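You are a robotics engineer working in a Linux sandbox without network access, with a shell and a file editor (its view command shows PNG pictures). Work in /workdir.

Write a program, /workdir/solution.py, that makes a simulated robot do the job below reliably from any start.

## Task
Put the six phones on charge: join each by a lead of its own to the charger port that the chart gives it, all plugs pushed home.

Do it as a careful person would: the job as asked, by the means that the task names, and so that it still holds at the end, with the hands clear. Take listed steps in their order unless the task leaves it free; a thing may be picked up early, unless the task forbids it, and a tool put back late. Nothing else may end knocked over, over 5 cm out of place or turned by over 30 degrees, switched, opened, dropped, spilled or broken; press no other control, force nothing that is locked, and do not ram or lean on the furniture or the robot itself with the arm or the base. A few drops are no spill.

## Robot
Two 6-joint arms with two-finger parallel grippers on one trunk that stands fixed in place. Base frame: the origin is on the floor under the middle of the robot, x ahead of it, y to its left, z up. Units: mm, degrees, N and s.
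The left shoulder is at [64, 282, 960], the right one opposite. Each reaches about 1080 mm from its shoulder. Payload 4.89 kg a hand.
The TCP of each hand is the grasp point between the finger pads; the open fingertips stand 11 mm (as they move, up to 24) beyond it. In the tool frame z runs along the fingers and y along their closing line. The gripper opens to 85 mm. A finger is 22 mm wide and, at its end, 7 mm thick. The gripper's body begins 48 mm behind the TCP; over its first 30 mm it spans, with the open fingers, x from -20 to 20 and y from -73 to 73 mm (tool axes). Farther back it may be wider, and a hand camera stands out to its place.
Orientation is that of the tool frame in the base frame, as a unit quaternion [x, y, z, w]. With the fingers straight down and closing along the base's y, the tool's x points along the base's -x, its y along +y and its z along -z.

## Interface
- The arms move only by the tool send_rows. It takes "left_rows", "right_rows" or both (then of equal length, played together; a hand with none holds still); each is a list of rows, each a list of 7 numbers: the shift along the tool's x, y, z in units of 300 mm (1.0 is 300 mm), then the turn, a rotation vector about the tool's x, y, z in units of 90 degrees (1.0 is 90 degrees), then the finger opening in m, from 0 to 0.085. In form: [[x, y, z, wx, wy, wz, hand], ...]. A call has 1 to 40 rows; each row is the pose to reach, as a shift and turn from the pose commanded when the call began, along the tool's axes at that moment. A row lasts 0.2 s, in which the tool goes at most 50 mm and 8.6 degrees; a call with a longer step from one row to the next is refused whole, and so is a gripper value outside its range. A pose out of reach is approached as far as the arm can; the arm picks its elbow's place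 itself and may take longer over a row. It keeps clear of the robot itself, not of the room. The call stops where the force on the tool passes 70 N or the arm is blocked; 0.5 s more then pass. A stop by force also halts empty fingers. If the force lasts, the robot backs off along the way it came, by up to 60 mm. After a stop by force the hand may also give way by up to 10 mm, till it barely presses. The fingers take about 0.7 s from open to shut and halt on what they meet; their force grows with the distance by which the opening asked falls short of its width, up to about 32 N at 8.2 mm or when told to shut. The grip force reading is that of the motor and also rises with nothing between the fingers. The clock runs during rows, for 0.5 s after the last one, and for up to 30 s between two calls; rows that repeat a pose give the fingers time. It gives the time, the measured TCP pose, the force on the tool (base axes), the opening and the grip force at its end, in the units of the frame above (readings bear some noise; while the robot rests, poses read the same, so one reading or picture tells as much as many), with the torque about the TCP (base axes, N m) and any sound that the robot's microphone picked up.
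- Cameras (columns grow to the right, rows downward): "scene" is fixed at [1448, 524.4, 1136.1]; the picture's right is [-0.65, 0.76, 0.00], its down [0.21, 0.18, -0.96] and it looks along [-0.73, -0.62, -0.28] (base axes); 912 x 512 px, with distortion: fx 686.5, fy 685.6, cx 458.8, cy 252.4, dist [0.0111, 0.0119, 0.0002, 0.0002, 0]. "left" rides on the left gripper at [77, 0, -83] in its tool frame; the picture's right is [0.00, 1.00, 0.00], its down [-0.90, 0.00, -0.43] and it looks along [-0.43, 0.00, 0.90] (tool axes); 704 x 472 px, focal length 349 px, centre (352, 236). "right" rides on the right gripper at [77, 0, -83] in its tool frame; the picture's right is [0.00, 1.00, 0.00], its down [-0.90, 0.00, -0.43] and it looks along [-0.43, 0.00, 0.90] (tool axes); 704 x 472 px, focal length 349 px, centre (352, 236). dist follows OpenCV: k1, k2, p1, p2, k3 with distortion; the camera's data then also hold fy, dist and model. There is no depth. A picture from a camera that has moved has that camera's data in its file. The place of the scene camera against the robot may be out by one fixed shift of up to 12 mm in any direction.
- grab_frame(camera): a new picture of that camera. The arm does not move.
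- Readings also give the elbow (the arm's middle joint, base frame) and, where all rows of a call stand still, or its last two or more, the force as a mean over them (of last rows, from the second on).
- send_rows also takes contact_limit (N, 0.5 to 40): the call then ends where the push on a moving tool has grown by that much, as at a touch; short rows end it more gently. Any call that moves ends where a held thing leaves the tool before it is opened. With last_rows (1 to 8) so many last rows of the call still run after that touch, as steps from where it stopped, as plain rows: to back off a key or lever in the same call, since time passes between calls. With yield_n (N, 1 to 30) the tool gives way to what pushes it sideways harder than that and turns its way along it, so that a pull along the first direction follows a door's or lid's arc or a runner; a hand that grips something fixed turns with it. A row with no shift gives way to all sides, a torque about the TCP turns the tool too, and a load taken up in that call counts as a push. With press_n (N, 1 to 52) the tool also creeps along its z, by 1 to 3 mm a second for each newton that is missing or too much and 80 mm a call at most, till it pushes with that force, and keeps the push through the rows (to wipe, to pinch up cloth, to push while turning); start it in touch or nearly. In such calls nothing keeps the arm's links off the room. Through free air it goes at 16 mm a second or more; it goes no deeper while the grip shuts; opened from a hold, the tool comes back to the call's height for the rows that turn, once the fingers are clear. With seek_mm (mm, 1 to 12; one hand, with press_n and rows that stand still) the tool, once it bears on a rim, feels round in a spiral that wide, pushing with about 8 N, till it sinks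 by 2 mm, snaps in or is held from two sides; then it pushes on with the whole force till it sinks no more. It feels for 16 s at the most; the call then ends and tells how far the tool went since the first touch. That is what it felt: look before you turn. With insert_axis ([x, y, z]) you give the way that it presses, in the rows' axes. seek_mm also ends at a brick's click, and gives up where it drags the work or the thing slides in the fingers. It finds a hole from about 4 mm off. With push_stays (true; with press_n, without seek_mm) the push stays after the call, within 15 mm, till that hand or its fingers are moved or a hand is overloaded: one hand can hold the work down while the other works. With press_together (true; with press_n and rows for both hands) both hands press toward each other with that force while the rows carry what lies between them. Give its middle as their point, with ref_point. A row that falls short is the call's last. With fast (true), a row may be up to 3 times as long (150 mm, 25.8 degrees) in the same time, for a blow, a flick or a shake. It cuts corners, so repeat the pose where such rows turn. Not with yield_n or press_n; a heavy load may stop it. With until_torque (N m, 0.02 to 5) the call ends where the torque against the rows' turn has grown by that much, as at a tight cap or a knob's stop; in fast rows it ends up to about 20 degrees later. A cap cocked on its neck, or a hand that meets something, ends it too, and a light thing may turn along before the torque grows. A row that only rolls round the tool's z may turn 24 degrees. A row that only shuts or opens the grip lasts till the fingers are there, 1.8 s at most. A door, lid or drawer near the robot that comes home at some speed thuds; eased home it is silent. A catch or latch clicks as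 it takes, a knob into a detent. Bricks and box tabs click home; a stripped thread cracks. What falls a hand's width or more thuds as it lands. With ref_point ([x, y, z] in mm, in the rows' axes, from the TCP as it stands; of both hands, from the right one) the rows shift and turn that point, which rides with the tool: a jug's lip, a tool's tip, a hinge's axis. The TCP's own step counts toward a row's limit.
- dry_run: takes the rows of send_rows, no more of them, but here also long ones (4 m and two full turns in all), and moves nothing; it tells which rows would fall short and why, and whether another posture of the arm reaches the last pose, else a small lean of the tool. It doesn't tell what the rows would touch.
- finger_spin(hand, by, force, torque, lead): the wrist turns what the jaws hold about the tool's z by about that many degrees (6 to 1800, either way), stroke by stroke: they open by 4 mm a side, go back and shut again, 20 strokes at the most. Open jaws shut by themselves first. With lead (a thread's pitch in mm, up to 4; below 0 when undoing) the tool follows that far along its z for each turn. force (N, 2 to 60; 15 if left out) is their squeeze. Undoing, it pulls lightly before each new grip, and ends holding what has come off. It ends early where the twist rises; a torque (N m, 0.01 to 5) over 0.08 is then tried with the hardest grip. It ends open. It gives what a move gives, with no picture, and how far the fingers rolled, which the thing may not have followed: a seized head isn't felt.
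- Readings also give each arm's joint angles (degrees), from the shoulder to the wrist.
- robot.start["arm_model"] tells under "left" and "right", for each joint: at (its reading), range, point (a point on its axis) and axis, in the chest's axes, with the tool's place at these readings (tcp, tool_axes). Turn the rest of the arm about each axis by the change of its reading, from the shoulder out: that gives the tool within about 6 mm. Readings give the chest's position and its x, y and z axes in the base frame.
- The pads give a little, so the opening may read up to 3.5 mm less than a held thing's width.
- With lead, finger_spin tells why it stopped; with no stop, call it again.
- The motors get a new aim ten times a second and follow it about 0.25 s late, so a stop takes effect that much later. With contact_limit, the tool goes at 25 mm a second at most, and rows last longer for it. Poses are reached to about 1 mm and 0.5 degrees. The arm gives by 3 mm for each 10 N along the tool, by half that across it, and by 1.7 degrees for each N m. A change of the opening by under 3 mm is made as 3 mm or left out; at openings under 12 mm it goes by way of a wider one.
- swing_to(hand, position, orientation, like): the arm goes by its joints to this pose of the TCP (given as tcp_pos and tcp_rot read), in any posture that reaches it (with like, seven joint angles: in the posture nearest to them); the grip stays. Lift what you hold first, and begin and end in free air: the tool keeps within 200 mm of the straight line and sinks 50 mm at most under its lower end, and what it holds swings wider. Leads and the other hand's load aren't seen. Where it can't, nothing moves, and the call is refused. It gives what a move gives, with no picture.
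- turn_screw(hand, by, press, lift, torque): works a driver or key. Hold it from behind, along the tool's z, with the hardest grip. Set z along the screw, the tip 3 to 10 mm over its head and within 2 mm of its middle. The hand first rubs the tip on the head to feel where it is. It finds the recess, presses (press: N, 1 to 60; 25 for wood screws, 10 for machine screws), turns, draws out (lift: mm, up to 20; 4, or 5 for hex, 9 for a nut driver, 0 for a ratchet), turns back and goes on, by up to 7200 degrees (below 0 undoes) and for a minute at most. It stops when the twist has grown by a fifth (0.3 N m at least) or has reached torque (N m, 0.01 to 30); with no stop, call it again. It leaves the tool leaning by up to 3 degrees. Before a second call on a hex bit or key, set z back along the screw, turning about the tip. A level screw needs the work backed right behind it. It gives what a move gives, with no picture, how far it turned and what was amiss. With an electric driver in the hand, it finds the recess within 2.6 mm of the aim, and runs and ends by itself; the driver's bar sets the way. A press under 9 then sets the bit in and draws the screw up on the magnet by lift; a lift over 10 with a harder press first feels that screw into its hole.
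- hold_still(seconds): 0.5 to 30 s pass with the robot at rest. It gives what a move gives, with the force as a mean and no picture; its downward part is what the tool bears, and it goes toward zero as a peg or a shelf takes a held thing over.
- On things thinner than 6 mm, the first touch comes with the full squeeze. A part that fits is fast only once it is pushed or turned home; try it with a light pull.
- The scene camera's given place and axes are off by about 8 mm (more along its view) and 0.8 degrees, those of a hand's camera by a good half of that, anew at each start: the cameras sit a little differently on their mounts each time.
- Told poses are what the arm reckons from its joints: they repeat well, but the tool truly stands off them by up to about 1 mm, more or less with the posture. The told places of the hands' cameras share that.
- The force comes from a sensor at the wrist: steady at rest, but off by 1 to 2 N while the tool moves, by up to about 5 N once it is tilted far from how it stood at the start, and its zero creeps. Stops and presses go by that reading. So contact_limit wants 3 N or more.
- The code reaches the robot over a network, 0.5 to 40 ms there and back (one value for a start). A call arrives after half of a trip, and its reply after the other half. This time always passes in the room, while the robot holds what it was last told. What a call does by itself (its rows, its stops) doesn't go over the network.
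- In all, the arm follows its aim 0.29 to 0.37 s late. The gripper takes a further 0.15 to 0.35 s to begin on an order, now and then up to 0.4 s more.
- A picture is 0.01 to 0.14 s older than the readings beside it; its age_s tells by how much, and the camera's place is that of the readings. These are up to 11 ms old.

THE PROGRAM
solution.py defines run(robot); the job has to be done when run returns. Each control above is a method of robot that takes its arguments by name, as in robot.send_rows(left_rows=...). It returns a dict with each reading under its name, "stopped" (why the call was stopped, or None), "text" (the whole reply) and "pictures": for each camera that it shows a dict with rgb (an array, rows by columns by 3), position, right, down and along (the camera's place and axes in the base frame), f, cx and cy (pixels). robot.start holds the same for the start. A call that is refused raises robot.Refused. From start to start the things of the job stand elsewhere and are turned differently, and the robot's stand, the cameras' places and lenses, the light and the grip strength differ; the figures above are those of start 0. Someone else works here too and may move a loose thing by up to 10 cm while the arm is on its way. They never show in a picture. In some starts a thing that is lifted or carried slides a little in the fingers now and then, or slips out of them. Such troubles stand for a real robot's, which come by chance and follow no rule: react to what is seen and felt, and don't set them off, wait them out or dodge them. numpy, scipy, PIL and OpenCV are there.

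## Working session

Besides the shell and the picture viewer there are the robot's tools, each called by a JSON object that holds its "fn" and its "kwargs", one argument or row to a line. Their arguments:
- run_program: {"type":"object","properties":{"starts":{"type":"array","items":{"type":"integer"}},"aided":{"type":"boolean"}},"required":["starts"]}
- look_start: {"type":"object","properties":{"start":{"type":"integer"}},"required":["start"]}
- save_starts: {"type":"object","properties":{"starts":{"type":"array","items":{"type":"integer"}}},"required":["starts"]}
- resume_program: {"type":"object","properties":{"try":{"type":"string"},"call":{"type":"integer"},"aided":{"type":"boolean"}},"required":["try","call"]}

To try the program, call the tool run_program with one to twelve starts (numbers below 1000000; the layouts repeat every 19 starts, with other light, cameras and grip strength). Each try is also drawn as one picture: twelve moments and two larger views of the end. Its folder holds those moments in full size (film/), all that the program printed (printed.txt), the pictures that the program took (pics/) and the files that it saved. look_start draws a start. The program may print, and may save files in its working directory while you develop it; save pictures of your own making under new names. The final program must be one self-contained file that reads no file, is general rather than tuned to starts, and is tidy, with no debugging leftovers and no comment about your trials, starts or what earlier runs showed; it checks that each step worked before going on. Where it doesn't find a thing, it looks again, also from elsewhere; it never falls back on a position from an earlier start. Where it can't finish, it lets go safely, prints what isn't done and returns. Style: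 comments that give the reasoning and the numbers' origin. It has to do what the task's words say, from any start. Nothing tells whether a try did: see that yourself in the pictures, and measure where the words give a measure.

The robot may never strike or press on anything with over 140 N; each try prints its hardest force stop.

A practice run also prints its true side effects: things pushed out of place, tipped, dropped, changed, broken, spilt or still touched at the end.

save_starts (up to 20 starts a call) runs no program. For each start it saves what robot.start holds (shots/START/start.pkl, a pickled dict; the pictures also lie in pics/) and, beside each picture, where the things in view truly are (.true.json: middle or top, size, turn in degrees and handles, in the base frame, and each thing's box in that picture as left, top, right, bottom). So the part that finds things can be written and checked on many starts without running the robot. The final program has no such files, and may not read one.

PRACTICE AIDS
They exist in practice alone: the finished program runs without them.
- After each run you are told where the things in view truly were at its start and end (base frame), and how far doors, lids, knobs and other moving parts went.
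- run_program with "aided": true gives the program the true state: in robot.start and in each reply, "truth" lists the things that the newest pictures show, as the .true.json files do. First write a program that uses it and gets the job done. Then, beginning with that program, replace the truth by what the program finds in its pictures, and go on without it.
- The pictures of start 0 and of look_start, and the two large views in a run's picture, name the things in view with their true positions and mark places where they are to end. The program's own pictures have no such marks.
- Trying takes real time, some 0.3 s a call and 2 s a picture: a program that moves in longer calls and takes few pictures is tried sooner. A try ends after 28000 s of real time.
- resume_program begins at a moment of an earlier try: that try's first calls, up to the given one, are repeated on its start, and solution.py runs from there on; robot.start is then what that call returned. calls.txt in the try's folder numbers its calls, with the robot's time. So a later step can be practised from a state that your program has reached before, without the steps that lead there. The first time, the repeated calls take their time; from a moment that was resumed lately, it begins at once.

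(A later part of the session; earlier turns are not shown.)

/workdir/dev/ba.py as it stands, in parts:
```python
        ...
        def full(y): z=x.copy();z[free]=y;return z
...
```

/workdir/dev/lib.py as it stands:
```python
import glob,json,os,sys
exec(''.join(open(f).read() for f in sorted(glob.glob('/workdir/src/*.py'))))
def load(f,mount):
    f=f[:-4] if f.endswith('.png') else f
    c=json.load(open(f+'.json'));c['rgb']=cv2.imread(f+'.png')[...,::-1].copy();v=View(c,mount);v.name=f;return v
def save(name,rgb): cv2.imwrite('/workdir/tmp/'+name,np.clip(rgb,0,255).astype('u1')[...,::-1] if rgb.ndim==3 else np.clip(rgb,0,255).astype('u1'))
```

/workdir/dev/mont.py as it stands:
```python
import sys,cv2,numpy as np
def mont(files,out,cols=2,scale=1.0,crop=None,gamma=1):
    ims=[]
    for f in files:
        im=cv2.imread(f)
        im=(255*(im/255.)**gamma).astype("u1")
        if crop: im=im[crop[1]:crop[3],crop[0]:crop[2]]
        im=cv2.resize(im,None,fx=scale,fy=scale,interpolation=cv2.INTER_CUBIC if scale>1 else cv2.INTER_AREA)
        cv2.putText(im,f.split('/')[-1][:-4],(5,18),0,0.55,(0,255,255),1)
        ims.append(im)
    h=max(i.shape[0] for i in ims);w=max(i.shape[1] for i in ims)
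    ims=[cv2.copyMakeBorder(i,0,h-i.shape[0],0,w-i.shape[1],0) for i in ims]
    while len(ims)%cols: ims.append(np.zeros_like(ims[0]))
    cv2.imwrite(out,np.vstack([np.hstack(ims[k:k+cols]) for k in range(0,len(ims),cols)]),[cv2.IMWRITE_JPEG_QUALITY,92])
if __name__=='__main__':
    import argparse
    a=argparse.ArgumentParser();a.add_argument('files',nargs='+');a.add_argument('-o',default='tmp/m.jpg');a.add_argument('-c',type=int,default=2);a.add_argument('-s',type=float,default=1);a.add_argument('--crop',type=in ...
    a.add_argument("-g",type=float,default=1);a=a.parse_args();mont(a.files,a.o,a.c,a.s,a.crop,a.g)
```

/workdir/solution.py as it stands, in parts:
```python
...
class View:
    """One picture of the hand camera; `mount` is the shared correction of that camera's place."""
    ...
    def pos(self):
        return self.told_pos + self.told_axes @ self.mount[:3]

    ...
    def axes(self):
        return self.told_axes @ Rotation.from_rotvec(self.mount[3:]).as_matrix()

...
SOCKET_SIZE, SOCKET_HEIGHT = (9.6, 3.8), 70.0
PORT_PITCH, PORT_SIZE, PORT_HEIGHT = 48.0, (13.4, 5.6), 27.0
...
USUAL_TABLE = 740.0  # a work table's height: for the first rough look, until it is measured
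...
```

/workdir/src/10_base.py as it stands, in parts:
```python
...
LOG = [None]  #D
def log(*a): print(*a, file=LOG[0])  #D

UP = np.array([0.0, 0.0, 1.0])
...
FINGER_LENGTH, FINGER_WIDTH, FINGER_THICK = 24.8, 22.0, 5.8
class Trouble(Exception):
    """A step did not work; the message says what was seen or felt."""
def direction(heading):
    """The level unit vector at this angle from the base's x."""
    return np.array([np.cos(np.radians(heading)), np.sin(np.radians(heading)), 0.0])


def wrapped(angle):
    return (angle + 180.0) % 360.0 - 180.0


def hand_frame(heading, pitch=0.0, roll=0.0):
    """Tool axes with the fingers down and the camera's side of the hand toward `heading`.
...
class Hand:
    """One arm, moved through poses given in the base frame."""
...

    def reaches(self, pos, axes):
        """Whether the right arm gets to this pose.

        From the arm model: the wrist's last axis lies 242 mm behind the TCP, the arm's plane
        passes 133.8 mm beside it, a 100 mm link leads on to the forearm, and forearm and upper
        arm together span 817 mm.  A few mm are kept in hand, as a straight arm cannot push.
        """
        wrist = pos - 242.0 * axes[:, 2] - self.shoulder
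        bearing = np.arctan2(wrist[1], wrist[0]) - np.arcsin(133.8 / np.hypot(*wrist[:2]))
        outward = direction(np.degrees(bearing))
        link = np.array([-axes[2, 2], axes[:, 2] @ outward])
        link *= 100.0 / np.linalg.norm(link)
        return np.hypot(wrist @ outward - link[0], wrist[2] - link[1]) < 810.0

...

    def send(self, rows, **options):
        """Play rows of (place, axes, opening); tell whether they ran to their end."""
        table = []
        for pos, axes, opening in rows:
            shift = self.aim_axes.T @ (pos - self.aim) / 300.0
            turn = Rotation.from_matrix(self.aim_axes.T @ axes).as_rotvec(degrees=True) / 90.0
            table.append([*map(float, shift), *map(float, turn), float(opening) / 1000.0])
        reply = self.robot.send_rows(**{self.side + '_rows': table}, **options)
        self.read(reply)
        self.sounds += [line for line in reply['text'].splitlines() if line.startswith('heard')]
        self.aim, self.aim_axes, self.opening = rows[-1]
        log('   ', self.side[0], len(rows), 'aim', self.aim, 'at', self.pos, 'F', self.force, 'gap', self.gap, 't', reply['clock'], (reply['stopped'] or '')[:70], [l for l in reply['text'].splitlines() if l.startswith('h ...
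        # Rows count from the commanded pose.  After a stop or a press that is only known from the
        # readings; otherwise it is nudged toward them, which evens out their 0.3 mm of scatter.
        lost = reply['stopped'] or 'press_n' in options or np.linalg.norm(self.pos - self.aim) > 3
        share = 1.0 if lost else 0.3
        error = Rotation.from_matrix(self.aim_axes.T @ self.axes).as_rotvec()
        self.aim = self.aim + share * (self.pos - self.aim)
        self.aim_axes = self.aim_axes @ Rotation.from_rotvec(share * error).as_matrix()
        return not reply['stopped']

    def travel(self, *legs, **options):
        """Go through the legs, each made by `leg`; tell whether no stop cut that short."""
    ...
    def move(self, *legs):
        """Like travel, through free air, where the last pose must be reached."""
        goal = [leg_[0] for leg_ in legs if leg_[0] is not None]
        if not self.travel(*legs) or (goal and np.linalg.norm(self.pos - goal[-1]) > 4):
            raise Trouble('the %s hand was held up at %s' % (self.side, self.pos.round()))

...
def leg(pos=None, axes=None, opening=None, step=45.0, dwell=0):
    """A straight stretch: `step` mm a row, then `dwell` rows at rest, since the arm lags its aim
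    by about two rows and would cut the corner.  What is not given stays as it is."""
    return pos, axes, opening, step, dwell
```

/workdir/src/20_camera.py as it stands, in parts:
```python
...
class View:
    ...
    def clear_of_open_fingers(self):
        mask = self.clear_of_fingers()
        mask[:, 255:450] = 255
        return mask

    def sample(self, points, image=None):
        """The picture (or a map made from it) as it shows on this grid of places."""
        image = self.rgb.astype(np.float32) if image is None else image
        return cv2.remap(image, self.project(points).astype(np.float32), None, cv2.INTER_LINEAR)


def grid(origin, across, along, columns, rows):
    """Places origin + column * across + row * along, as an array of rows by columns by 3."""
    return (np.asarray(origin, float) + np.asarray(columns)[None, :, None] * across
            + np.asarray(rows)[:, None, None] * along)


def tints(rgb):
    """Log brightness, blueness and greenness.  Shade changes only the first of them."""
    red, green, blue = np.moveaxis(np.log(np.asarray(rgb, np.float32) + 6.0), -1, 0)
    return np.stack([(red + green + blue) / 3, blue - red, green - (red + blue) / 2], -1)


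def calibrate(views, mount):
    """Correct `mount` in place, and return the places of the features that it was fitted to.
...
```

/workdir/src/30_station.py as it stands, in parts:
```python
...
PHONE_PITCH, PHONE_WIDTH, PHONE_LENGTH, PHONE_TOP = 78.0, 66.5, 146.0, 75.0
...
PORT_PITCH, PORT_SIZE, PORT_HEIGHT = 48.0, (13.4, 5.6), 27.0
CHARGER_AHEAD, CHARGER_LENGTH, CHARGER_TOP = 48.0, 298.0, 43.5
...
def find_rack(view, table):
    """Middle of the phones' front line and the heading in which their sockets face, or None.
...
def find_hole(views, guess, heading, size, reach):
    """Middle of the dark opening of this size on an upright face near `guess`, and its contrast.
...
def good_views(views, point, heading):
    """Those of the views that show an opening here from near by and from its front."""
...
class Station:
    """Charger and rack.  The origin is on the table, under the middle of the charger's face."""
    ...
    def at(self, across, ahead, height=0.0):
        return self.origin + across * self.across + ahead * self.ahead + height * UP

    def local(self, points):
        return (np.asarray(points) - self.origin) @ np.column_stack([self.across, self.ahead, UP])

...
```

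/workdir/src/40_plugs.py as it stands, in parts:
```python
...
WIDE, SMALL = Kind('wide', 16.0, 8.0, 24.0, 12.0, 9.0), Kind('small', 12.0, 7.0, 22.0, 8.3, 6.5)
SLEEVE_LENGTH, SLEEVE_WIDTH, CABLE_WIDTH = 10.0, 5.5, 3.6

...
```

```bash
cd /workdir; cat dev/t_hole.py; python - <<'E'
import pickle
s=pickle.load(open('shots/0/start.pkl','rb'))
print(s.keys()); print(s['arm_model']['right'])
E
python dev/mont.py $(ls runs/012_start5/pics/*_right.png | sed -n '2,3p;5,8p') -c 3 -s 0.6 -o tmp/m.png
```

```text
exec(open('dev/lib.py').read())
np.set_printoptions(precision=2)
for s in range(8):
    m=np.zeros(6);vs=[load(f,m) for f in sorted(glob.glob(f'runs/012_start{s}/pics/*_right.png'))[1:]]
    P=calibrate(vs[:8],m);c,h=find_rack(vs[0],740);c[2]=740;t=time.time()
    for kind,pitch,ah,z,size in (('port',48,48,27,PORT_SIZE),('sock',78,0,70,SOCKET_SIZE)):
        R=[]
        for k in range(6):
            g=c+direction(h-90)*(k-2.5)*pitch+direction(h)*ah+z*UP;gv=good_views(vs[:8],g,h)
            p,q=find_hole(gv,g,h,size,(6,6,5));R.append([p[0]-795.7-(k-2.5)*pitch,p[1],p[2],q,len(gv)])
        R=np.array(R);print(' ',s,kind,'x',R[:,0],'y',R[:,1].round(1),'z',R[:,2],'q',R[:,3].min().round(2),R[:,4].astype(int))
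print(time.time()-t)
dict_keys(['stopped', 'text', 'clock', 'left_tcp_pos', 'left_tcp_rot', 'left_force', 'left_ft_torque', 'left_finger_gap', 'left_grasp_force', 'left_joint angles', 'left_elbow', 'right_tcp_pos', 'right_tcp_rot', 'right_force', 'right_ft_torque', 'right_finger_gap', 'right_grasp_force', 'right_joint angles', 'right_elbow', 'chest position', 'chest axes', 'pictures', 'arm_model'])
{'at': [5.92, 18.9, 0.0, 81.74, 100.7, 90.11, 5.88], 'range': [[-170.0, 170.0], [-95.0, 112.0], [0.0, 0.0], [2.0, 164.0], [-66.0, 273.0], [-170.0, 170.0], [-175.0, 175.0]], 'point': [[60.0, -420.0, 0.0], [45.8, -282.7, 0.0], [45.8, -282.7, 0.0], [196.2, -398.8, 402.1], [579.4, -359.1, 329.7], [566.3, -232.8, 329.7], [665.9, -222.6, 229.7]], 'axis': [[0.0, 0.0, 1.0], [-0.1032, 0.9947, 0.0], [0.0, 0.0, 0.0], [-0.1032, 0.9947, 0.0], [0.1032, -0.9947, 0.0], [-0.9947, -0.1032, -0.001], [0.0012, -0.0018, -1.0]], 'slides': [False, False, False, False, False, False, False], 'tcp': [666.1, -222.9, 87.7], 'tool_axes': [[-1.0, -0.0007, -0.0012], [-0.0007, 1.0, -0.0018], [0.0012, -0.0018, -1.0]]}
```

View /workdir/tmp/m.png

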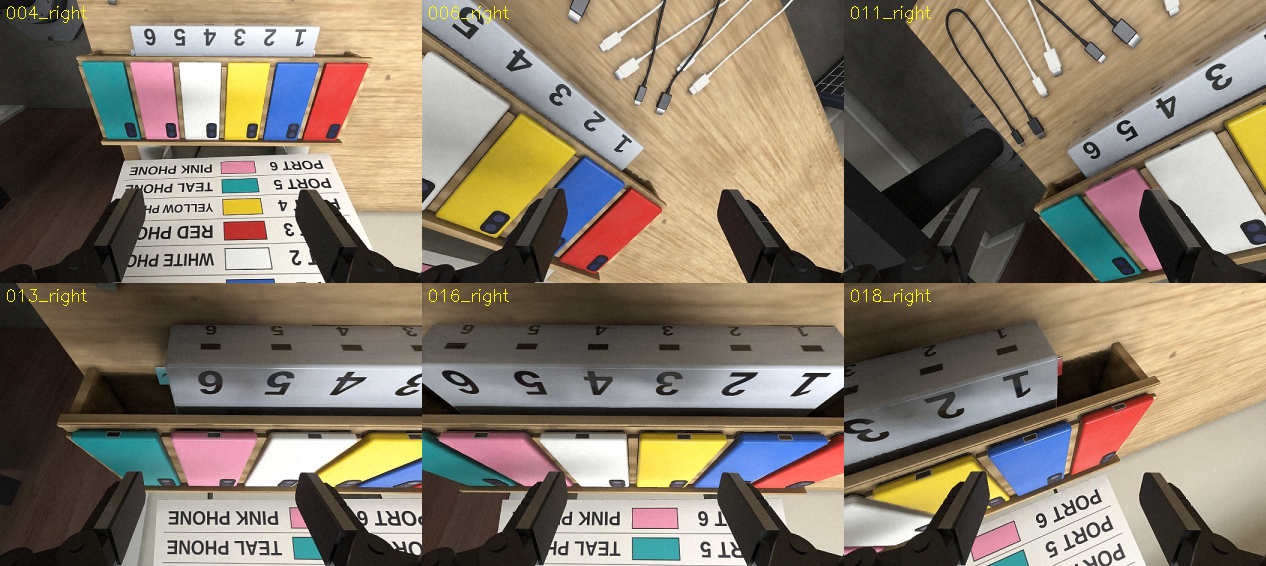

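```bash
cd /workdir; cat > src/35_chart.py <<'E'


# ---------------------------------------------------------------------------------- the chart

class Chart:
    """The board behind the rack, as the plane that most of the features there lie in."""

    ROW_PITCH, SWATCH = 43.5, (60.0, 30.0)  # measured on the board

    def __init__(self, features, station):
        across, ahead, height = station.local(features).T
        behind = -ahead - CHARGER_AHEAD - PHONE_LENGTH
        points = features[(abs(across) < 400) & (behind > 15) & (behind < 400) & (height > PHONE_TOP)]
        if len(points) < 15:
            raise Trouble('no chart is seen behind the rack')
        trios = points[np.random.default_rng(0).integers(len(points), size=(400, 3))]
        normals = np.cross(trios[:, 1] - trios[:, 0], trios[:, 2] - trios[:, 0])
        normals /= np.linalg.norm(normals, axis=1, keepdims=True) + 1e-9
        fitting = abs(((points - trios[:, :1]) * normals[:, None]).sum(2)) < 3.0
        facing = abs(normals @ station.ahead) > 0.7
        points = points[fitting[np.argmax(fitting.sum(1) * facing)]]
        self.middle = points.mean(0)
        normal = np.linalg.svd(points - self.middle, full_matrices=False)[2][2]
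        self.normal = normal * np.sign(normal @ station.ahead)
        self.across = np.cross(self.normal, UP) / np.linalg.norm(np.cross(self.normal, UP))
        self.down = np.cross(self.normal, self.across)
        log('chart', len(points), self.middle, self.normal * 100, points.min(0), points.max(0))  #D

    def read(self, view, phones):
        """For each row from the top the phone whose colour it shows, and the paper's colour.

        `phones` holds the phones' colours.  None is returned unless this picture shows six even
        fields, one under the other, of which each is clearly like one of the phones.
        """
        step = 2.0
        span = np.arange(-300, 300, step)
        places = grid(self.middle, self.across, self.down, span, span)
        rgb = view.sample(places)
        seen = view.sample(places, view.clear_of_open_fingers()) > 250
        near = rgb[seen & (np.linalg.norm(places - self.middle, axis=2) < 80)]
        if len(near) < 200:
            return None
        paper = np.median(near[near.min(1) > np.median(near.min(1))], 0)
        hue = (tints(rgb) - tints(paper))[..., 1:]
        coloured = (np.clip(np.linalg.norm(hue, axis=2) / 0.3, 0, 1) * seen).astype(np.float32)
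        width, height = (int(length / step) for length in self.SWATCH)
        tops = 3 + (np.arange(6) * self.ROW_PITCH / step).round().astype(int)
        comb = np.zeros((tops[-1] + height + 3, width + 8), np.float32)
        for top in tops:
            comb[top:top + height, 4:-4] = 1
        comb = np.where(comb > 0, 1 / comb.sum(), -1 / (comb == 0).sum()).astype(np.float32)
        scores = cv2.matchTemplate(coloured, comb, cv2.TM_CCORR)
        peaks = np.argwhere((scores == cv2.dilate(scores, np.ones((15, 15)))) & (scores > 0.3))
        phone_hues = (tints(phones) - tints(paper))[:, 1:]
        for row, column in sorted(peaks, key=lambda peak: -scores[tuple(peak)]):
            boxes = [np.s_[row + top + 3:row + top + height - 3, column + 9:column + width - 1]
                     for top in tops]
            if not all(seen[box].mean() > 0.9 and rgb[box].max(2).std() < 0.15 * rgb[box].max(2).mean()
                       for box in boxes):
                continue
            hues = np.array([np.median(hue[box], (0, 1)) for box in boxes])
            unlike = np.linalg.norm(hues[:, None] - phone_hues[None], axis=2)
            order = linear_sum_assignment(unlike)[1]
            log('chart rows', scores[row, column], order, unlike[range(6), order] * 10, np.sort(unlike, 1)[:, 1] * 10, paper)  #D
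            if (unlike.argmin(1) == order).all():
                return order, paper
        return None


def phone_colours(view, station):
    """The colours of the phones' backs, from the robot's side of the rack outward."""
    return np.array([np.median(view.sample(grid(
        station.at((slot - 2.5) * PHONE_PITCH, -CHARGER_AHEAD, PHONE_TOP), station.across,
        -station.ahead, np.arange(-20, 21, 2), np.arange(15, 70, 2))), (0, 1)) for slot in range(6)])


def first_port_is_nearest(view, station):
    """Whether the numbers on the charger rise away from the robot: a 1 has far less ink than a 6."""
    inks = []
    for slot in (0, 5):
        label = view.sample(grid(station.at((slot - 2.5) * PORT_PITCH, 0, CHARGER_TOP), station.across,
                                 -station.ahead, np.arange(-16, 16, 0.5), np.arange(2, 32, 0.5)))
        inks.append((label.mean(2) < 0.6 * np.percentile(label.mean(2), 80)).mean())
    log('inks', np.array(inks) * 100)  #D
    return inks[0] < inks[1]
E
cat > dev/t_chart.py <<'E'
exec(open('dev/lib.py').read())
ims=[]
for s in range(8):
    m=np.zeros(6);vs=[load(f,m) for f in sorted(glob.glob(f'runs/012_start{s}/pics/*_right.png'))[1:]]
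    P=calibrate(vs[:8],m);c,h=find_rack(vs[0],740);c[2]=740;st=Station(c+direction(h)*48,h)
    ch=Chart(P,st);ph=phone_colours(vs[0],st)
    print(s,[ch.read(v,ph) for v in (vs[0],vs[2])],first_port_is_nearest(vs[7],st),first_port_is_nearest(vs[0],st))
    span=np.arange(-250,250,2.);ims.append(vs[2].sample(grid(ch.middle,ch.across,ch.down,span,span)))
save('m.png',np.vstack([np.hstack(ims[:4]),np.hstack(ims[4:])]))
E
python dev/t_chart.py | grep -v '^rack'
```

```text
calibration 3769 1105 [-1.3 -0.1 -6.3] [5.  0.3 4.9] median px 0.17
chart 228 [ 822.1 -385.2  877.4] [ 6.3 96.4 25.9] [ 691.4 -418.6  820.3] [1024.6 -368.2 1008.2]
inks [24.6 18.2]
inks [23.5 16.6]
0 [None, None] False False
calibration 3614 1192 [ 1.3  1.8 -2.1] [-1.7  1.3  0.8] median px 0.17
chart 295 [ 786.5 -424.   880.5] [13.3 95.6 26. ] [ 655.7 -463.1  820.4] [1018.6 -392.7  999. ]
inks [23.2 30.7]
inks [24.4 16.6]
1 [None, None] True False
calibration 3271 1058 [-1.9  2.7 -0.7] [-2.2  2.4  1.4] median px 0.23
chart 204 [ 780.5 -394.1  890.8] [-11.5  95.9  26. ] [ 656.  -427.7  840. ] [ 977.2 -357.6 1009.9]
inks [25.3 31.1]
inks [23.9 17.4]
2 [None, None] True False
calibration 3202 1089 [-1.2 -0.5 -1.7] [-1.2  0.8  3.1] median px 0.20
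chart 250 [ 795.2 -377.4  879.3] [-15.5  95.4  25.8] [ 660.5 -416.9  816.9] [1025.6 -329.4 1011. ]
inks [23.3 18. ]
inks [22.3 15.2]
3 [None, None] False False
calibration 2874 1112 [-0.3 -0.6 -5.5] [ 0.8 -2.2  0.8] median px 0.17
chart 162 [ 787.1 -503.6  883.1] [-20.4  94.3  26.3] [ 636.7 -545.2  831. ] [ 997.  -449.6  970. ]
inks [23.1 17.4]
inks [22.9 17.1]
4 [None, None] False False
calibration 2729 923 [-5.  -2.9  0.7] [ 5.4 -0.8 -3.4] median px 0.31
chart 249 [ 754.5 -331.3  886.3] [-4.9 96.3 26.4] [ 613.8 -365.8  839.5] [ 988.2 -308.7 1008. ]
inks [26.4 20.9]
inks [25.8 18.2]
5 [None, None] False False
calibration 2796 1000 [ 3.3 -2.4 13. ] [-3.7  1.6 -2.8] median px 0.17
chart 232 [ 774.7 -383.8  879.3] [-8.6 96.2 25.9] [ 650.8 -418.5  839.6] [ 982.9 -356.5 1007.3]
inks [26.  19.1]
inks [26.6 18.6]
6 [None, None] False False
calibration 2553 908 [-0.1  0.8  5.4] [ 1.6  4.  -4.4] median px 0.16
chart 268 [ 757.7 -365.5  883.5] [-7.4 96.5 25.3] [ 673.8 -401.6  839.3] [ 991.8 -336.3 1007.8]
inks [26.2 20. ]
inks [25.7 18.3]
7 [None, None] False False
```

View /workdir/tmp/m.png

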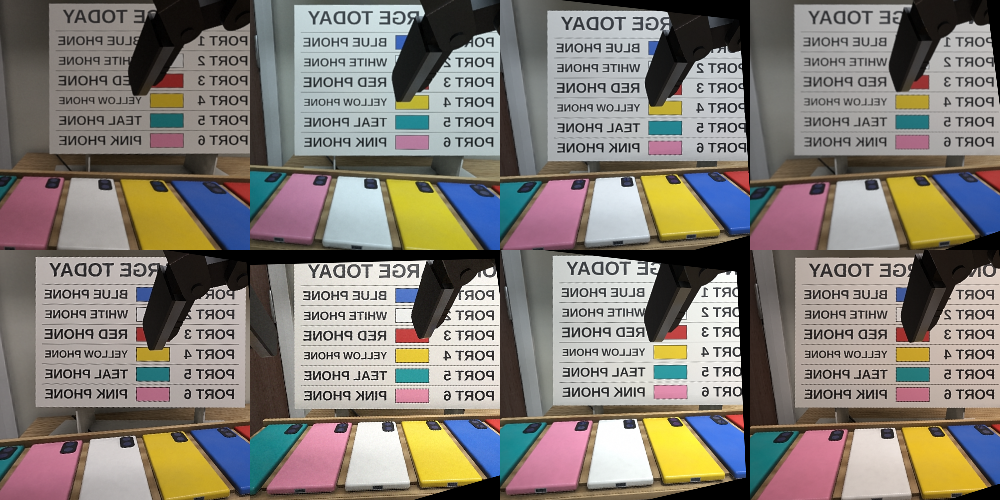

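```bash
cd /workdir; cat > dev/t_x.py <<'E'
exec(open('dev/lib.py').read())
LOG[0]=open('/dev/null','w');ims=[]
for s in (0,1,5):
    m=np.zeros(6);vs=[load(f,m) for f in sorted(glob.glob(f'runs/012_start{s}/pics/*_right.png'))[1:]]
    P=calibrate(vs[:8],m);c,h=find_rack(vs[0],740);c[2]=740;st=Station(c+direction(h)*48,h)
    for k in (0,5): ims.append(vs[k].sample(grid(st.at(0,0,CHARGER_TOP),st.across,-st.ahead,np.arange(-160,160,.333),np.arange(-10,50,.5))))
save('m.png',np.vstack(ims))
E
python dev/t_x.py
```

```text
(no output)
```

View /workdir/tmp/m.png

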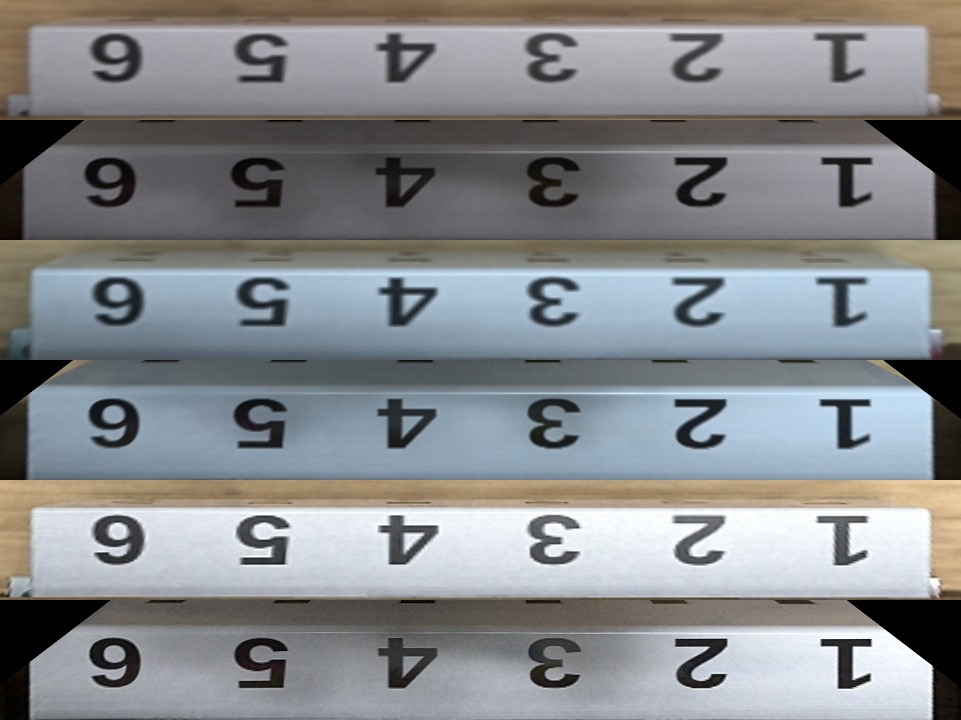

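```bash
cd /workdir; python - <<'E'
import re
p='src/35_chart.py';s=open(p).read()
s=s.replace('43.5, (60.0, 30.0)','43.5, (66.0, 28.0)')
s=s.replace('''    """Whether the numbers on the charger rise away from the robot: a 1 has far less ink than a 6."""''','''    """Whether the numbers on the charger's top rise away from the robot.  Half way up, a 1 is
    only a stem, with less than half the ink of a 6."""''')
s=s.replace('np.arange(2, 32, 0.5)','np.arange(11, 20, 0.5)')
s=s.replace('''        log('chart', len(points)''','''        self.near_edge = points[:, 0].min() - 30.0  # the margin of the paper has no features
        log('chart', len(points)''')
s=s.replace('''    def read(self, view, phones):''','''    def clears(self, elbow, wrist):
        """Whether a forearm, with its joints some 70 mm thick about its axis, keeps off the board."""
        share = np.clip((self.near_edge - elbow[0]) / (wrist[0] - elbow[0]), 0, 1)
        return min((point - self.middle) @ self.normal
                   for point in (wrist, elbow + share * (wrist - elbow))) > 82

    def read(self, view, phones):''')
open(p,'w').write(s)

p='src/10_base.py';s=open(p).read()
a=s.index('    def reaches(');b=s.index('    def send(')
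s=s[:a]+'''    def forearm(self, pos, axes):
        """Both ends of the right forearm at this pose of the tool, or None if it is out of reach.

        From the arm model: the wrist's last axis lies 242 mm behind the TCP, the arm's plane
        passes 133.8 mm beside it, and a 100 mm link leads on to the forearm.  Upper arm and
        forearm are 425 and 392 mm long; 7 mm are kept in hand, as a straight arm cannot push.
        """
        wrist = pos - 242.0 * axes[:, 2] - self.shoulder
        bearing = np.arctan2(wrist[1], wrist[0]) - np.arcsin(133.8 / np.hypot(*wrist[:2]))
        outward = direction(np.degrees(bearing))
        link = np.array([-axes[2, 2], axes[:, 2] @ outward])
        out, up = np.array([wrist @ outward, wrist[2]]) - 100.0 * link / np.linalg.norm(link)
        span = np.hypot(out, up)
        if span > 810.0:
            return None
        rise = np.arctan2(up, out) + np.arccos((425 ** 2 + span ** 2 - 392 ** 2) / (850 * span))
        return (self.shoulder + 425 * (np.cos(rise) * outward + np.sin(rise) * UP),
                self.shoulder + out * outward + up * UP)

    def leaned(self, pos, heading, pitch=0.0, roll=0.0):
        """The wanted axes, with as much more roll as it takes to reach `pos`."""
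        while roll < 50 and self.forearm(pos, hand_frame(heading, pitch, roll)) is None:
            roll += 2
        return hand_frame(heading, pitch, roll)

'''+s[b:]
a=s.index('        # Rows count from the commanded');b=s.index('        return not reply')
s=s[:a]+'''        # Rows count from the commanded pose.  After a stop or a press that is only known from the
        # readings; otherwise it is nudged toward them, which evens out their 0.3 mm of scatter.
        lost = reply['stopped'] or 'press_n' in options or np.linalg.norm(self.pos - self.aim) > 1
        share = 1.0 if lost else 0.3
        error = Rotation.from_matrix(self.aim_axes.T @ self.axes).as_rotvec()
        self.aim = self.aim + share * (self.pos - self.aim)
        self.aim_axes = self.aim_axes @ Rotation.from_rotvec(share * error).as_matrix()
'''+s[b:]
open(p,'w').write(s)

p='src/40_plugs.py';s=open(p).read()
s+='''
    def links(self, start, heading, white, plugs):
        """For each plug, how well a cable of this colour is seen to run to it from `start`.

        Many paths are grown at once, 4 mm a step, and those are kept that stay on such a cable
        and bend least.  The answer is near 1 for an unbroken cable and 0 where no path arrives.
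        """
        tone = np.clip((self.shade + 0.1) / 0.2 if white else -self.shade / 0.3, 0, 1)
        cable = cv2.GaussianBlur(self.cover * (0.4 + 0.6 * tone), (0, 0), 1.2)
        cable[~self.seen] = 0.5
        turns = np.array([0, -5, 5, -11, 11, -19, 19, -28, 28])  # at most a radius of 8 mm
        ends = np.array([plug.at(plug.kind.length + SLEEVE_LENGTH) for plug in plugs]).reshape(-1, 3)
        arrivals = np.array([plug.heading + 180 for plug in plugs])
        places = start + np.array([-2, 0, 2])[:, None] * direction(heading - 90)
        headings, bends, costs = np.full(3, float(heading)), np.zeros(3), np.zeros(3)
        best = np.zeros(len(plugs))
        for count in range(1, int(1.3 * CABLE_LENGTH / 4)):
            costs = (costs[:, None] + (turns / 45) ** 2 + ((turns - bends[:, None]) / 30) ** 2).ravel()
            bends, headings = np.tile(turns, len(bends)), (headings[:, None] + turns).ravel()
            angles = np.radians(headings)
            places = places.repeat(len(turns), 0) + 4 * np.column_stack(
                [np.cos(angles), np.sin(angles), 0 * angles])
            costs += 1 - self.read(cable, places[None])[0]
            order = np.argsort(costs)
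            states = np.column_stack([places[order, :2] / 2, headings[order] / 10]).round()
            kept = order[np.sort(np.unique(states @ [1e6, 1e3, 1], return_index=True)[1])[:600]]
            places, headings, bends, costs = places[kept], headings[kept], bends[kept], costs[kept]
            if count > 0.8 * CABLE_LENGTH / 4:
                there = ((np.linalg.norm(places[:, None, :2] - ends[:, :2], axis=2) < 5)
                         & (abs(wrapped(headings[:, None] - arrivals)) < 35))
                new = (there * (1 - costs[:, None] / count)).max(0)  #D
                self.lengths = np.where(new > best, count * 4, self.lengths if best.any() else 0)  #D
                best = np.maximum(best, (there * (1 - costs[:, None] / count)).max(0))
        return best
'''
s=s.replace('SLEEVE_LENGTH, SLEEVE_WIDTH, CABLE_WIDTH = 10.0, 5.5, 3.6','SLEEVE_LENGTH, SLEEVE_WIDTH, CABLE_WIDTH, CABLE_LENGTH = 10.0, 5.5, 3.6, 330.0')
open(p,'w').write(s)
E
cat > src/50_survey.py <<'E'


# --------------------------------------------------------------------------------- the survey

class Hole:
    """A port or a phone's socket: the middle of its opening, and the kind of plug that it takes."""

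    def __init__(self, name, kind, place):
        self.name, self.kind, self.place = name, kind, place


class Surveyor:
    """Looks at the workplace with the right hand's camera, and keeps what it has measured."""

    def __init__(self, robot):
        self.robot, self.hand = robot, Hand(robot, 'right')
        self.mount = np.zeros(6)
        self.station = self.chart = None

    def look_from(self, pos, heading, pitch=0.0, roll=0.0):
        # The rows at rest let the fingers open and the arm stand still before the picture.
        dwell = 1 if self.hand.opening > 80 else 3
        self.hand.move(leg(pos, self.hand.leaned(pos, heading, pitch, roll), 85, dwell=dwell))
        return self.picture()

    def picture(self):
        reply = self.robot.grab_frame(camera='right')
        self.truth = reply.get('truth') or []  #D
        log('  picture', reply['clock'])  #D
        return View(reply['pictures']['right'], self.mount)

    def look_around(self, stands):
        """Pictures from stands given as across, ahead, height, turn, pitch and roll."""
        return [self.look_from(self.station.at(*stand[:3]), self.station.heading + stand[3], *stand[4:])
                for stand in stands]

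    def find_station(self):
        """Find the rack from above, 350 mm over the table, and return that picture."""
        # The left hand makes room.  The right one turns close to the trunk, away from the board.
        Hand(self.robot, 'left').move(leg([520, 460, 1100]))
        self.hand.move(leg([min(self.hand.pos[0], 540), self.hand.pos[1], 1100]),
                       leg([560, -130, 1100], hand_frame(135)))
        for x, y in ((780, -130), (760, -30), (700, 100)):
            view = self.look_from(np.array([x, y, 1090.0]), 90, -10)
            if self.place_station(view):
                return view
        raise Trouble('the rack with the phones is not to be seen')

    def place_station(self, view):
        rack = find_rack(view, USUAL_TABLE)
        if rack:
            middle, heading = rack
            self.station = Station(middle + CHARGER_AHEAD * direction(heading) - PHONE_TOP * UP, heading)
        return bool(rack)

    def measure_ports(self, views):
        """Set the station by the row of its six ports."""
        station = self.station
        offsets = (np.arange(6) - 2.5) * PORT_PITCH
        guesses = [station.at(offset, 0, PORT_HEIGHT) for offset in offsets]
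        found = [find_hole(good_views(views, guess, station.heading), guess, station.heading,
                           PORT_SIZE, (6, 7, 5)) for guess in guesses]
        log('ports', [(station.local(place), round(contrast, 2)) for place, contrast in found])  #D
        clear = np.array([contrast > 0.35 for _, contrast in found])
        if clear.sum() < 4:
            raise Trouble("the charger's ports are not clearly seen")
        places = np.array([place for place, _ in found])[clear]
        run, middle = np.polyfit(offsets[clear], places, 1)
        self.station = Station(middle - PORT_HEIGHT * UP, np.degrees(np.arctan2(run[1], run[0])) + 90)
        log('station', self.station.origin, self.station.heading)  #D

    def measure_socket(self, views, guess):
        """The phones lie loose, so each socket is sought by itself, at the shelf's height."""
        station = self.station
        place, contrast = find_hole(good_views(views, guess, station.heading), guess, station.heading,
                                    SOCKET_SIZE, (12, 6, 0))
        log('socket', station.local(place), round(contrast, 2))  #D
        return place if contrast > 0.2 else None

    def read_chart(self, views, phones):
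        """The phones' places in the rack in the order of the chart's rows."""
        for stand in ((20, 0, 240, 0, -45, 0), (90, 0, 240, 0, -45, 0), (-60, 0, 240, 0, -45, 0), None):
            for view in views:
                reading = self.chart.read(view, phones)
                if reading:
                    order, paper = reading
                    self.station.cast = paper[0] / paper[2]
                    return order
            views = self.look_around([stand] if stand else [])
        raise Trouble('the chart cannot be read')

    def survey(self):
        """Measure the station and read the chart; return the pairs of port and socket to join."""
        above = self.find_station()
        # The hand is turned about each of its axes for the calibration; the lower stands face
        # the openings, and two of the others the chart.
        views = [above] + self.look_around([
            (70, 0, 210, 45, 0, 15), (50, 0, 230, 5, -45, 0), (-70, 0, 230, 20, -45, 0),
            (-100, 20, 200, -40, 0, -15), (-120, -10, 122, 0, -35, 0), (0, -10, 122, 0, -35, 0),
            (115, -10, 125, 0, -35, 0)])
        features = calibrate(views, self.mount)
        self.place_station(above)
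        self.measure_ports(views)
        station = self.station
        self.chart = Chart(features, station)
        sockets = []
        for slot in range(6):
            guess = station.at((slot - 2.5) * PHONE_PITCH, -CHARGER_AHEAD, SOCKET_HEIGHT)
            place = self.measure_socket(views, guess)
            sockets.append(Hole('phone %d in the rack' % (slot + 1), SMALL, guess if place is None else place))
        slots = range(6) if first_port_is_nearest(above, station) else range(5, -1, -1)
        ports = [Hole('port %d' % (row + 1), WIDE, station.at((slot - 2.5) * PORT_PITCH, 0, PORT_HEIGHT))
                 for row, slot in enumerate(slots)]
        # The chart lists the ports from 1 to 6, top down.
        order = self.read_chart(views[2:4], phone_colours(above, station))
        return [(port, sockets[slot]) for port, slot in zip(ports, order)]
E
cat > dev/collect.py <<'E'


def run(robot):
    LOG[0] = open('log.txt', 'w', buffering=1)
    S = Surveyor(robot); pairs = S.survey(); hand, st = S.hand, S.station
    print([(p.name[-1], s.name[6]) for p, s in pairs])
    truth = []
    for stand in [(-10, 115, 290, 0, 10, 0), (-90, 110, 210, 0, 5, 0), (70, 110, 210, 0, 5, 12)]:
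        S.look_around([stand]); truth.append(S.truth)
    zs = []
    for a in (-110, 110):
        hand.move(leg(st.at(a, -15, CHARGER_TOP + 50), hand_frame(st.heading), 0), leg(st.at(a, -15, CHARGER_TOP + 30), dwell=2))
        f0 = hand.force[2]
        hand.travel(leg(st.at(a, -15, CHARGER_TOP + 18), step=1.5), contact_limit=4)
        zs.append(hand.pos[2] - FINGER_LENGTH); log('touch', zs[-1], hand.force[2] - f0)
        hand.move(leg(st.at(a, -15, CHARGER_TOP + 50)))
    hand.move(leg(st.at(-190, -20, 110)), leg(st.at(-190, -20, 32), dwell=2)); f0 = hand.force[2]
    hand.travel(leg(st.at(-190, -20, 18), step=1.5), contact_limit=4); zs.append(hand.pos[2] - FINGER_LENGTH); log('touch', zs[-1], hand.force[2] - f0)
    hand.move(leg(st.at(-190, -20, 120)))
    print('table est %.1f' % st.table, np.array(zs))
    pickle.dump(dict(truth=truth, origin=st.origin, heading=st.heading, cast=st.cast, mount=S.mount), open('truth.pkl', 'wb'))
E
cat src/*.py dev/collect.py > solution.py; python -c "import ast;ast.parse(open('solution.py').read())"
```

```text
(no output)
```

{"fn": "run_program", "kwargs": {
  "starts": [0,1,4,5],
  "aided": true
}}

```text
start 0: the program crashed; ended at 7 s after 4 calls; force stops 0; side effects: none; picture: runs/013_start0/film.png
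truly, at the start (base frame, mm): white charging lead middle [959.0, 71.0, 743.0]; wide white plug middle [1016.0, -26.0, 744.0], turned -160.0 degrees; small white plug middle [985.0, -38.0, 743.0], turned -156.0 degrees; black charging lead middle [918.0, 75.0, 743.0]; wide black plug middle [933.0, -40.0, 744.0], turned -174.0 degrees; small black plug middle [888.0, -30.0, 743.0], turned 176.0 degrees; white charging lead middle [819.0, 74.0, 743.0]; wide white plug middle [851.0, -33.0, 744.0], turned -174.0 degrees; small white plug middle [817.0, -38.0, 743.0], turned -178.0 degrees; black charging lead middle [786.0, 133.0, 743.0]; wide black plug middle [790.0, 19.0, 745.0], turned 170.0 degrees; small black plug middle [754.0, 27.0, 743.0], turned 171.0 degrees; white charging lead middle [724.0, 67.0, 742.0]; wide white plug middle [737.0, -45.0, 744.0], turned 177.0 degrees; small white plug middle [699.0, -43.0, 743.0], turned 177.0 degrees; black charging lead middle [669.0, 177.0, 741.0]
truly, at the end (base frame, mm): white charging lead middle [959.0, 71.0, 743.0]; wide white plug middle [1016.0, -26.0, 744.0], turned -160.0 degrees; small white plug middle [985.0, -38.0, 743.0], turned -156.0 degrees; black charging lead middle [918.0, 75.0, 743.0]; wide black plug middle [933.0, -40.0, 744.0], turned -174.0 degrees; small black plug middle [888.0, -30.0, 743.0], turned 176.0 degrees; white charging lead middle [819.0, 74.0, 743.0]; wide white plug middle [851.0, -33.0, 744.0], turned -174.0 degrees; small white plug middle [817.0, -38.0, 743.0], turned -178.0 degrees; black charging lead middle [786.0, 133.0, 743.0]; wide black plug middle [790.0, 19.0, 745.0], turned 170.0 degrees; small black plug middle [754.0, 27.0, 743.0], turned 171.0 degrees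; white charging lead middle [724.0, 67.0, 742.0]; wide white plug middle [737.0, -45.0, 744.0], turned 177.0 degrees; small white plug middle [699.0, -43.0, 743.0], turned 177.0 degrees; black charging lead middle [669.0, 177.0, 741.0]
Traceback (most recent call last):
  File "solution.py", line 805, in run
    S = Surveyor(robot); pairs = S.survey(); hand, st = S.hand, S.station
                                 ~~~~~~~~^^
  File "solution.py", line 778, in survey
    above = self.find_station()
  File "solution.py", line 728, in find_station
    view = self.look_from(np.array([x, y, 1090.0]), 90, -10)
  File "solution.py", line 708, in look_from
    return self.picture()
           ~~~~~~~~~~~~^^
  File "solution.py", line 713, in picture
    log('  picture', reply['clock'])  #D
                     ~~~~~^^^^^^^^^
KeyError: 'clock'

start 1: the program crashed; ended at 6 s after 4 calls; force stops 0; side effects: none; picture: runs/013_start1/film.png
truly, at the start (base frame, mm): white charging lead middle [968.0, 90.0, 743.0]; wide white plug middle [1025.0, -8.0, 744.0], turned -162.0 degrees; small white plug middle [982.0, -22.0, 743.0], turned -164.0 degrees; black charging lead middle [977.0, 25.0, 743.0]; wide black plug middle [981.0, -89.0, 744.0], turned 170.0 degrees; small black plug middle [944.0, -81.0, 743.0], turned 179.0 degrees; white charging lead middle [866.0, 73.0, 743.0]; wide white plug middle [854.0, -34.0, 744.0], turned 161.0 degrees; small white plug middle [809.0, -30.0, 743.0], turned 152.0 degrees; black charging lead middle [838.0, 22.0, 742.0]; wide black plug middle [798.0, -77.0, 744.0], turned 147.0 degrees; small black plug middle [761.0, -66.0, 743.0], turned 151.0 degrees; white charging lead middle [689.0, 49.0, 742.0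]; wide white plug middle [719.0, -60.0, 744.0], turned -174.0 degrees; small white plug middle [681.0, -63.0, 743.0], turned -174.0 degrees; black charging lead middle [613.0, 19.0, 742.0]
truly, at the end (base frame, mm): white charging lead middle [968.0, 90.0, 743.0]; wide white plug middle [1025.0, -8.0, 744.0], turned -162.0 degrees; small white plug middle [982.0, -22.0, 743.0], turned -164.0 degrees; black charging lead middle [977.0, 25.0, 743.0]; wide black plug middle [981.0, -89.0, 744.0], turned 170.0 degrees; small black plug middle [944.0, -81.0, 743.0], turned 179.0 degrees; white charging lead middle [866.0, 73.0, 743.0]; wide white plug middle [854.0, -34.0, 744.0], turned 161.0 degrees; small white plug middle [809.0, -30.0, 743.0], turned 152.0 degrees; black charging lead middle [838.0, 22.0, 742.0]; wide black plug middle [798.0, -77.0, 744.0], turned 147.0 degrees; small black plug middle [761.0, -66.0, 743.0], turned 151.0 degrees; white charging lead middle [689.0, 49.0, 742.0]; wide white plug middle [719.0, -60.0, 744.0], turned -174.0 degrees; small white plug middle [681.0, -63.0, 743.0], turned -174.0 degrees; black charging lead middle [613.0, 19.0, 742.0]
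Traceback (most recent call last):
  File "solution.py", line 805, in run
    S = Surveyor(robot); pairs = S.survey(); hand, st = S.hand, S.station
                                 ~~~~~~~~^^
  File "solution.py", line 778, in survey
    above = self.find_station()
  File "solution.py", line 728, in find_station
    view = self.look_from(np.array([x, y, 1090.0]), 90, -10)
  File "solution.py", line 708, in look_from
    return self.picture()
           ~~~~~~~~~~~~^^
  File "solution.py", line 713, in picture
    log('  picture', reply['clock'])  #D
                     ~~~~~^^^^^^^^^
KeyError: 'clock'

start 4: the program crashed; ended at 7 s after 4 calls; force stops 0; side effects: none; picture: runs/013_start4/film.png
truly, at the start (base frame, mm): white charging lead middle [1032.0, -73.0, 742.0]; wide white plug middle [1059.0, -183.0, 744.0], turned -176.0 degrees; small white plug middle [1021.0, -185.0, 743.0], turned -176.0 degrees; black charging lead middle [953.0, 16.0, 742.0]; wide black plug middle [909.0, -88.0, 744.0], turned 147.0 degrees; small black plug middle [877.0, -67.0, 743.0], turned 147.0 degrees; white charging lead middle [805.0, -17.0, 742.0]; wide white plug middle [847.0, -119.0, 744.0], turned -171.0 degrees; small white plug middle [814.0, -132.0, 743.0], turned -172.0 degrees; black charging lead middle [763.0, -13.0, 743.0]; wide black plug middle [767.0, -127.0, 744.0], turned 178.0 degrees; small black plug middle [732.0, -118.0, 743.0], turned 169.0 degrees; white charging lead middle [688.0, -25.0, 742.0]; wide white plug middle [690.0, -138.0, 744.0], turned 172.0 degrees; small white plug middle [653.0, -132.0, 743.0], turned 172.0 degrees; black charging lead middle [563.0, 26.0, 742.0]
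truly, at the end (base frame, mm): white charging lead middle [1032.0, -73.0, 742.0]; wide white plug middle [1059.0, -183.0, 744.0], turned -176.0 degrees; small white plug middle [1021.0, -185.0, 743.0], turned -176.0 degrees; black charging lead middle [953.0, 16.0, 742.0]; wide black plug middle [909.0, -88.0, 744.0], turned 147.0 degrees; small black plug middle [877.0, -67.0, 743.0], turned 147.0 degrees; white charging lead middle [805.0, -17.0, 742.0]; wide white plug middle [847.0, -119.0, 744.0], turned -171.0 degrees; small white plug middle [814.0, -132.0, 743.0], turned -172.0 degrees; black charging lead middle [763.0, -13.0, 743.0]; wide black plug middle [767.0, -127.0, 744.0], turned 178.0 degrees; small black plug middle [732.0, -118.0, 743.0], turned 169.0 degrees; white charging lead middle [688.0, -25.0, 742.0]; wide white plug middle [690.0, -138.0, 744.0], turned 172.0 degrees; small white plug middle [653.0, -132.0, 743.0], turned 172.0 degrees; black charging lead middle [563.0, 26.0, 742.0]
Traceback (most recent call last):
  File "solution.py", line 805, in run
    S = Surveyor(robot); pairs = S.survey(); hand, st = S.hand, S.station
                                 ~~~~~~~~^^
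  File "solution.py", line 778, in survey
    above = self.find_station()
  File "solution.py", line 728, in find_station
    view = self.look_from(np.array([x, y, 1090.0]), 90, -10)
  File "solution.py", line 708, in look_from
    return self.picture()
           ~~~~~~~~~~~~^^
  File "solution.py", line 713, in picture
    log('  picture', reply['clock'])  #D
                     ~~~~~^^^^^^^^^
KeyError: 'clock'

start 5: the program crashed; ended at 6 s after 4 calls; force stops 0; side effects: none; picture: runs/013_start5/film.png
truly, at the start (base frame, mm): white charging lead middle [947.0, 153.0, 742.0]; wide white plug middle [958.0, 41.0, 744.0], turned 176.0 degrees; small white plug middle [920.0, 44.0, 743.0], turned 176.0 degrees; black charging lead middle [876.0, 76.0, 746.0]; wide black plug middle [937.0, -16.0, 744.0], turned -156.0 degrees; small black plug middle [903.0, -31.0, 743.0], turned -156.0 degrees; white charging lead middle [869.0, 92.0, 742.0]; wide white plug middle [863.0, -20.0, 744.0], turned 167.0 degrees; small white plug middle [826.0, -12.0, 743.0], turned 167.0 degrees; black charging lead middle [742.0, 102.0, 743.0]; wide black plug middle [777.0, -10.0, 744.0], turned -167.0 degrees; small black plug middle [739.0, -4.0, 743.0], turned -168.0 degrees; white charging lead middle [690.0, 122.0, 742.0]; wide white plug middle [691.0, 19.0, 744.0], turned 164.0 degrees; small white plug middle [657.0, 6.0, 743.0], turned 172.0 degrees; black charging lead middle [607.0, 77.0, 742.0]
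truly, at the end (base frame, mm): white charging lead middle [947.0, 153.0, 742.0]; wide white plug middle [958.0, 41.0, 744.0], turned 176.0 degrees; small white plug middle [920.0, 44.0, 743.0], turned 176.0 degrees; black charging lead middle [876.0, 76.0, 746.0]; wide black plug middle [937.0, -16.0, 744.0], turned -156.0 degrees; small black plug middle [903.0, -31.0, 743.0], turned -156.0 degrees; white charging lead middle [869.0, 92.0, 742.0]; wide white plug middle [863.0, -20.0, 744.0], turned 167.0 degrees; small white plug middle [826.0, -12.0, 743.0], turned 167.0 degrees; black charging lead middle [742.0, 102.0, 743.0]; wide black plug middle [777.0, -10.0, 744.0], turned -167.0 degrees; small black plug middle [739.0, -4.0, 743.0], turned -168.0 degrees; white charging lead middle [690.0, 122.0, 742.0]; wide white plug middle [691.0, 19.0, 744.0], turned 164.0 degrees; small white plug middle [657.0, 6.0, 743.0], turned 172.0 degrees; black charging lead middle [607.0, 77.0, 742.0]
Traceback (most recent call last):
  File "solution.py", line 805, in run
    S = Surveyor(robot); pairs = S.survey(); hand, st = S.hand, S.station
                                 ~~~~~~~~^^
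  File "solution.py", line 778, in survey
    above = self.find_station()
  File "solution.py", line 728, in find_station
    view = self.look_from(np.array([x, y, 1090.0]), 90, -10)
  File "solution.py", line 708, in look_from
    return self.picture()
           ~~~~~~~~~~~~^^
  File "solution.py", line 713, in picture
    log('  picture', reply['clock'])  #D
                     ~~~~~^^^^^^^^^
KeyError: 'clock'
```

```bash
cd /workdir; sed -i "s/        log('  picture', reply\['clock'\])  #D/        self.count = getattr(self, 'count', 0) + 1; log('  picture', self.count)  #D/" src/50_survey.py; cat src/*.py dev/collect.py > solution.py
```

```text
(no output)
```

{"fn": "run_program", "kwargs": {
  "starts": [5],
  "aided": true
}}

```text
start 5: the program ran to its end; ended at 46 s after 33 calls; force stops 0; side effects: none; picture: runs/014_start5/film.png
truly, at the start (base frame, mm): white charging lead middle [947.0, 153.0, 742.0]; wide white plug middle [958.0, 41.0, 744.0], turned 176.0 degrees; small white plug middle [920.0, 44.0, 743.0], turned 176.0 degrees; black charging lead middle [876.0, 76.0, 746.0]; wide black plug middle [937.0, -16.0, 744.0], turned -156.0 degrees; small black plug middle [903.0, -31.0, 743.0], turned -156.0 degrees; white charging lead middle [869.0, 92.0, 742.0]; wide white plug middle [863.0, -20.0, 744.0], turned 167.0 degrees; small white plug middle [826.0, -12.0, 743.0], turned 167.0 degrees; black charging lead middle [742.0, 102.0, 743.0]; wide black plug middle [777.0, -10.0, 744.0], turned -167.0 degrees; small black plug middle [739.0, -4.0, 743.0], turned -168.0 degrees; white charging lead middle [690.0, 122.0, 742.0]; wide white plug middle [691.0, 19.0, 744.0], turned 164.0 degrees; small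 white plug middle [657.0, 6.0, 743.0], turned 172.0 degrees; black charging lead middle [607.0, 77.0, 742.0]
truly, at the end (base frame, mm): white charging lead middle [947.0, 153.0, 742.0]; wide white plug middle [958.0, 41.0, 744.0], turned 176.0 degrees; small white plug middle [920.0, 44.0, 743.0], turned 176.0 degrees; black charging lead middle [876.0, 76.0, 746.0]; wide black plug middle [937.0, -16.0, 744.0], turned -156.0 degrees; small black plug middle [903.0, -31.0, 743.0], turned -156.0 degrees; white charging lead middle [869.0, 92.0, 742.0]; wide white plug middle [863.0, -20.0, 744.0], turned 167.0 degrees; small white plug middle [826.0, -12.0, 743.0], turned 167.0 degrees; black charging lead middle [742.0, 102.0, 743.0]; wide black plug middle [777.0, -10.0, 744.0], turned -167.0 degrees; small black plug middle [739.0, -4.0, 743.0], turned -168.0 degrees; white charging lead middle [690.0, 122.0, 742.0]; wide white plug middle [691.0, 19.0, 744.0], turned 164.0 degrees; small white plug middle [657.0, 6.0, 743.0], turned 172.0 degrees; black charging lead middle [607.0, 77.0, 742.0]
[('1', '5'), ('2', '3'), ('3', '6'), ('4', '4'), ('5', '1'), ('6', '2')]
table est 739.3 [782.9 783.1 739. ]
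```

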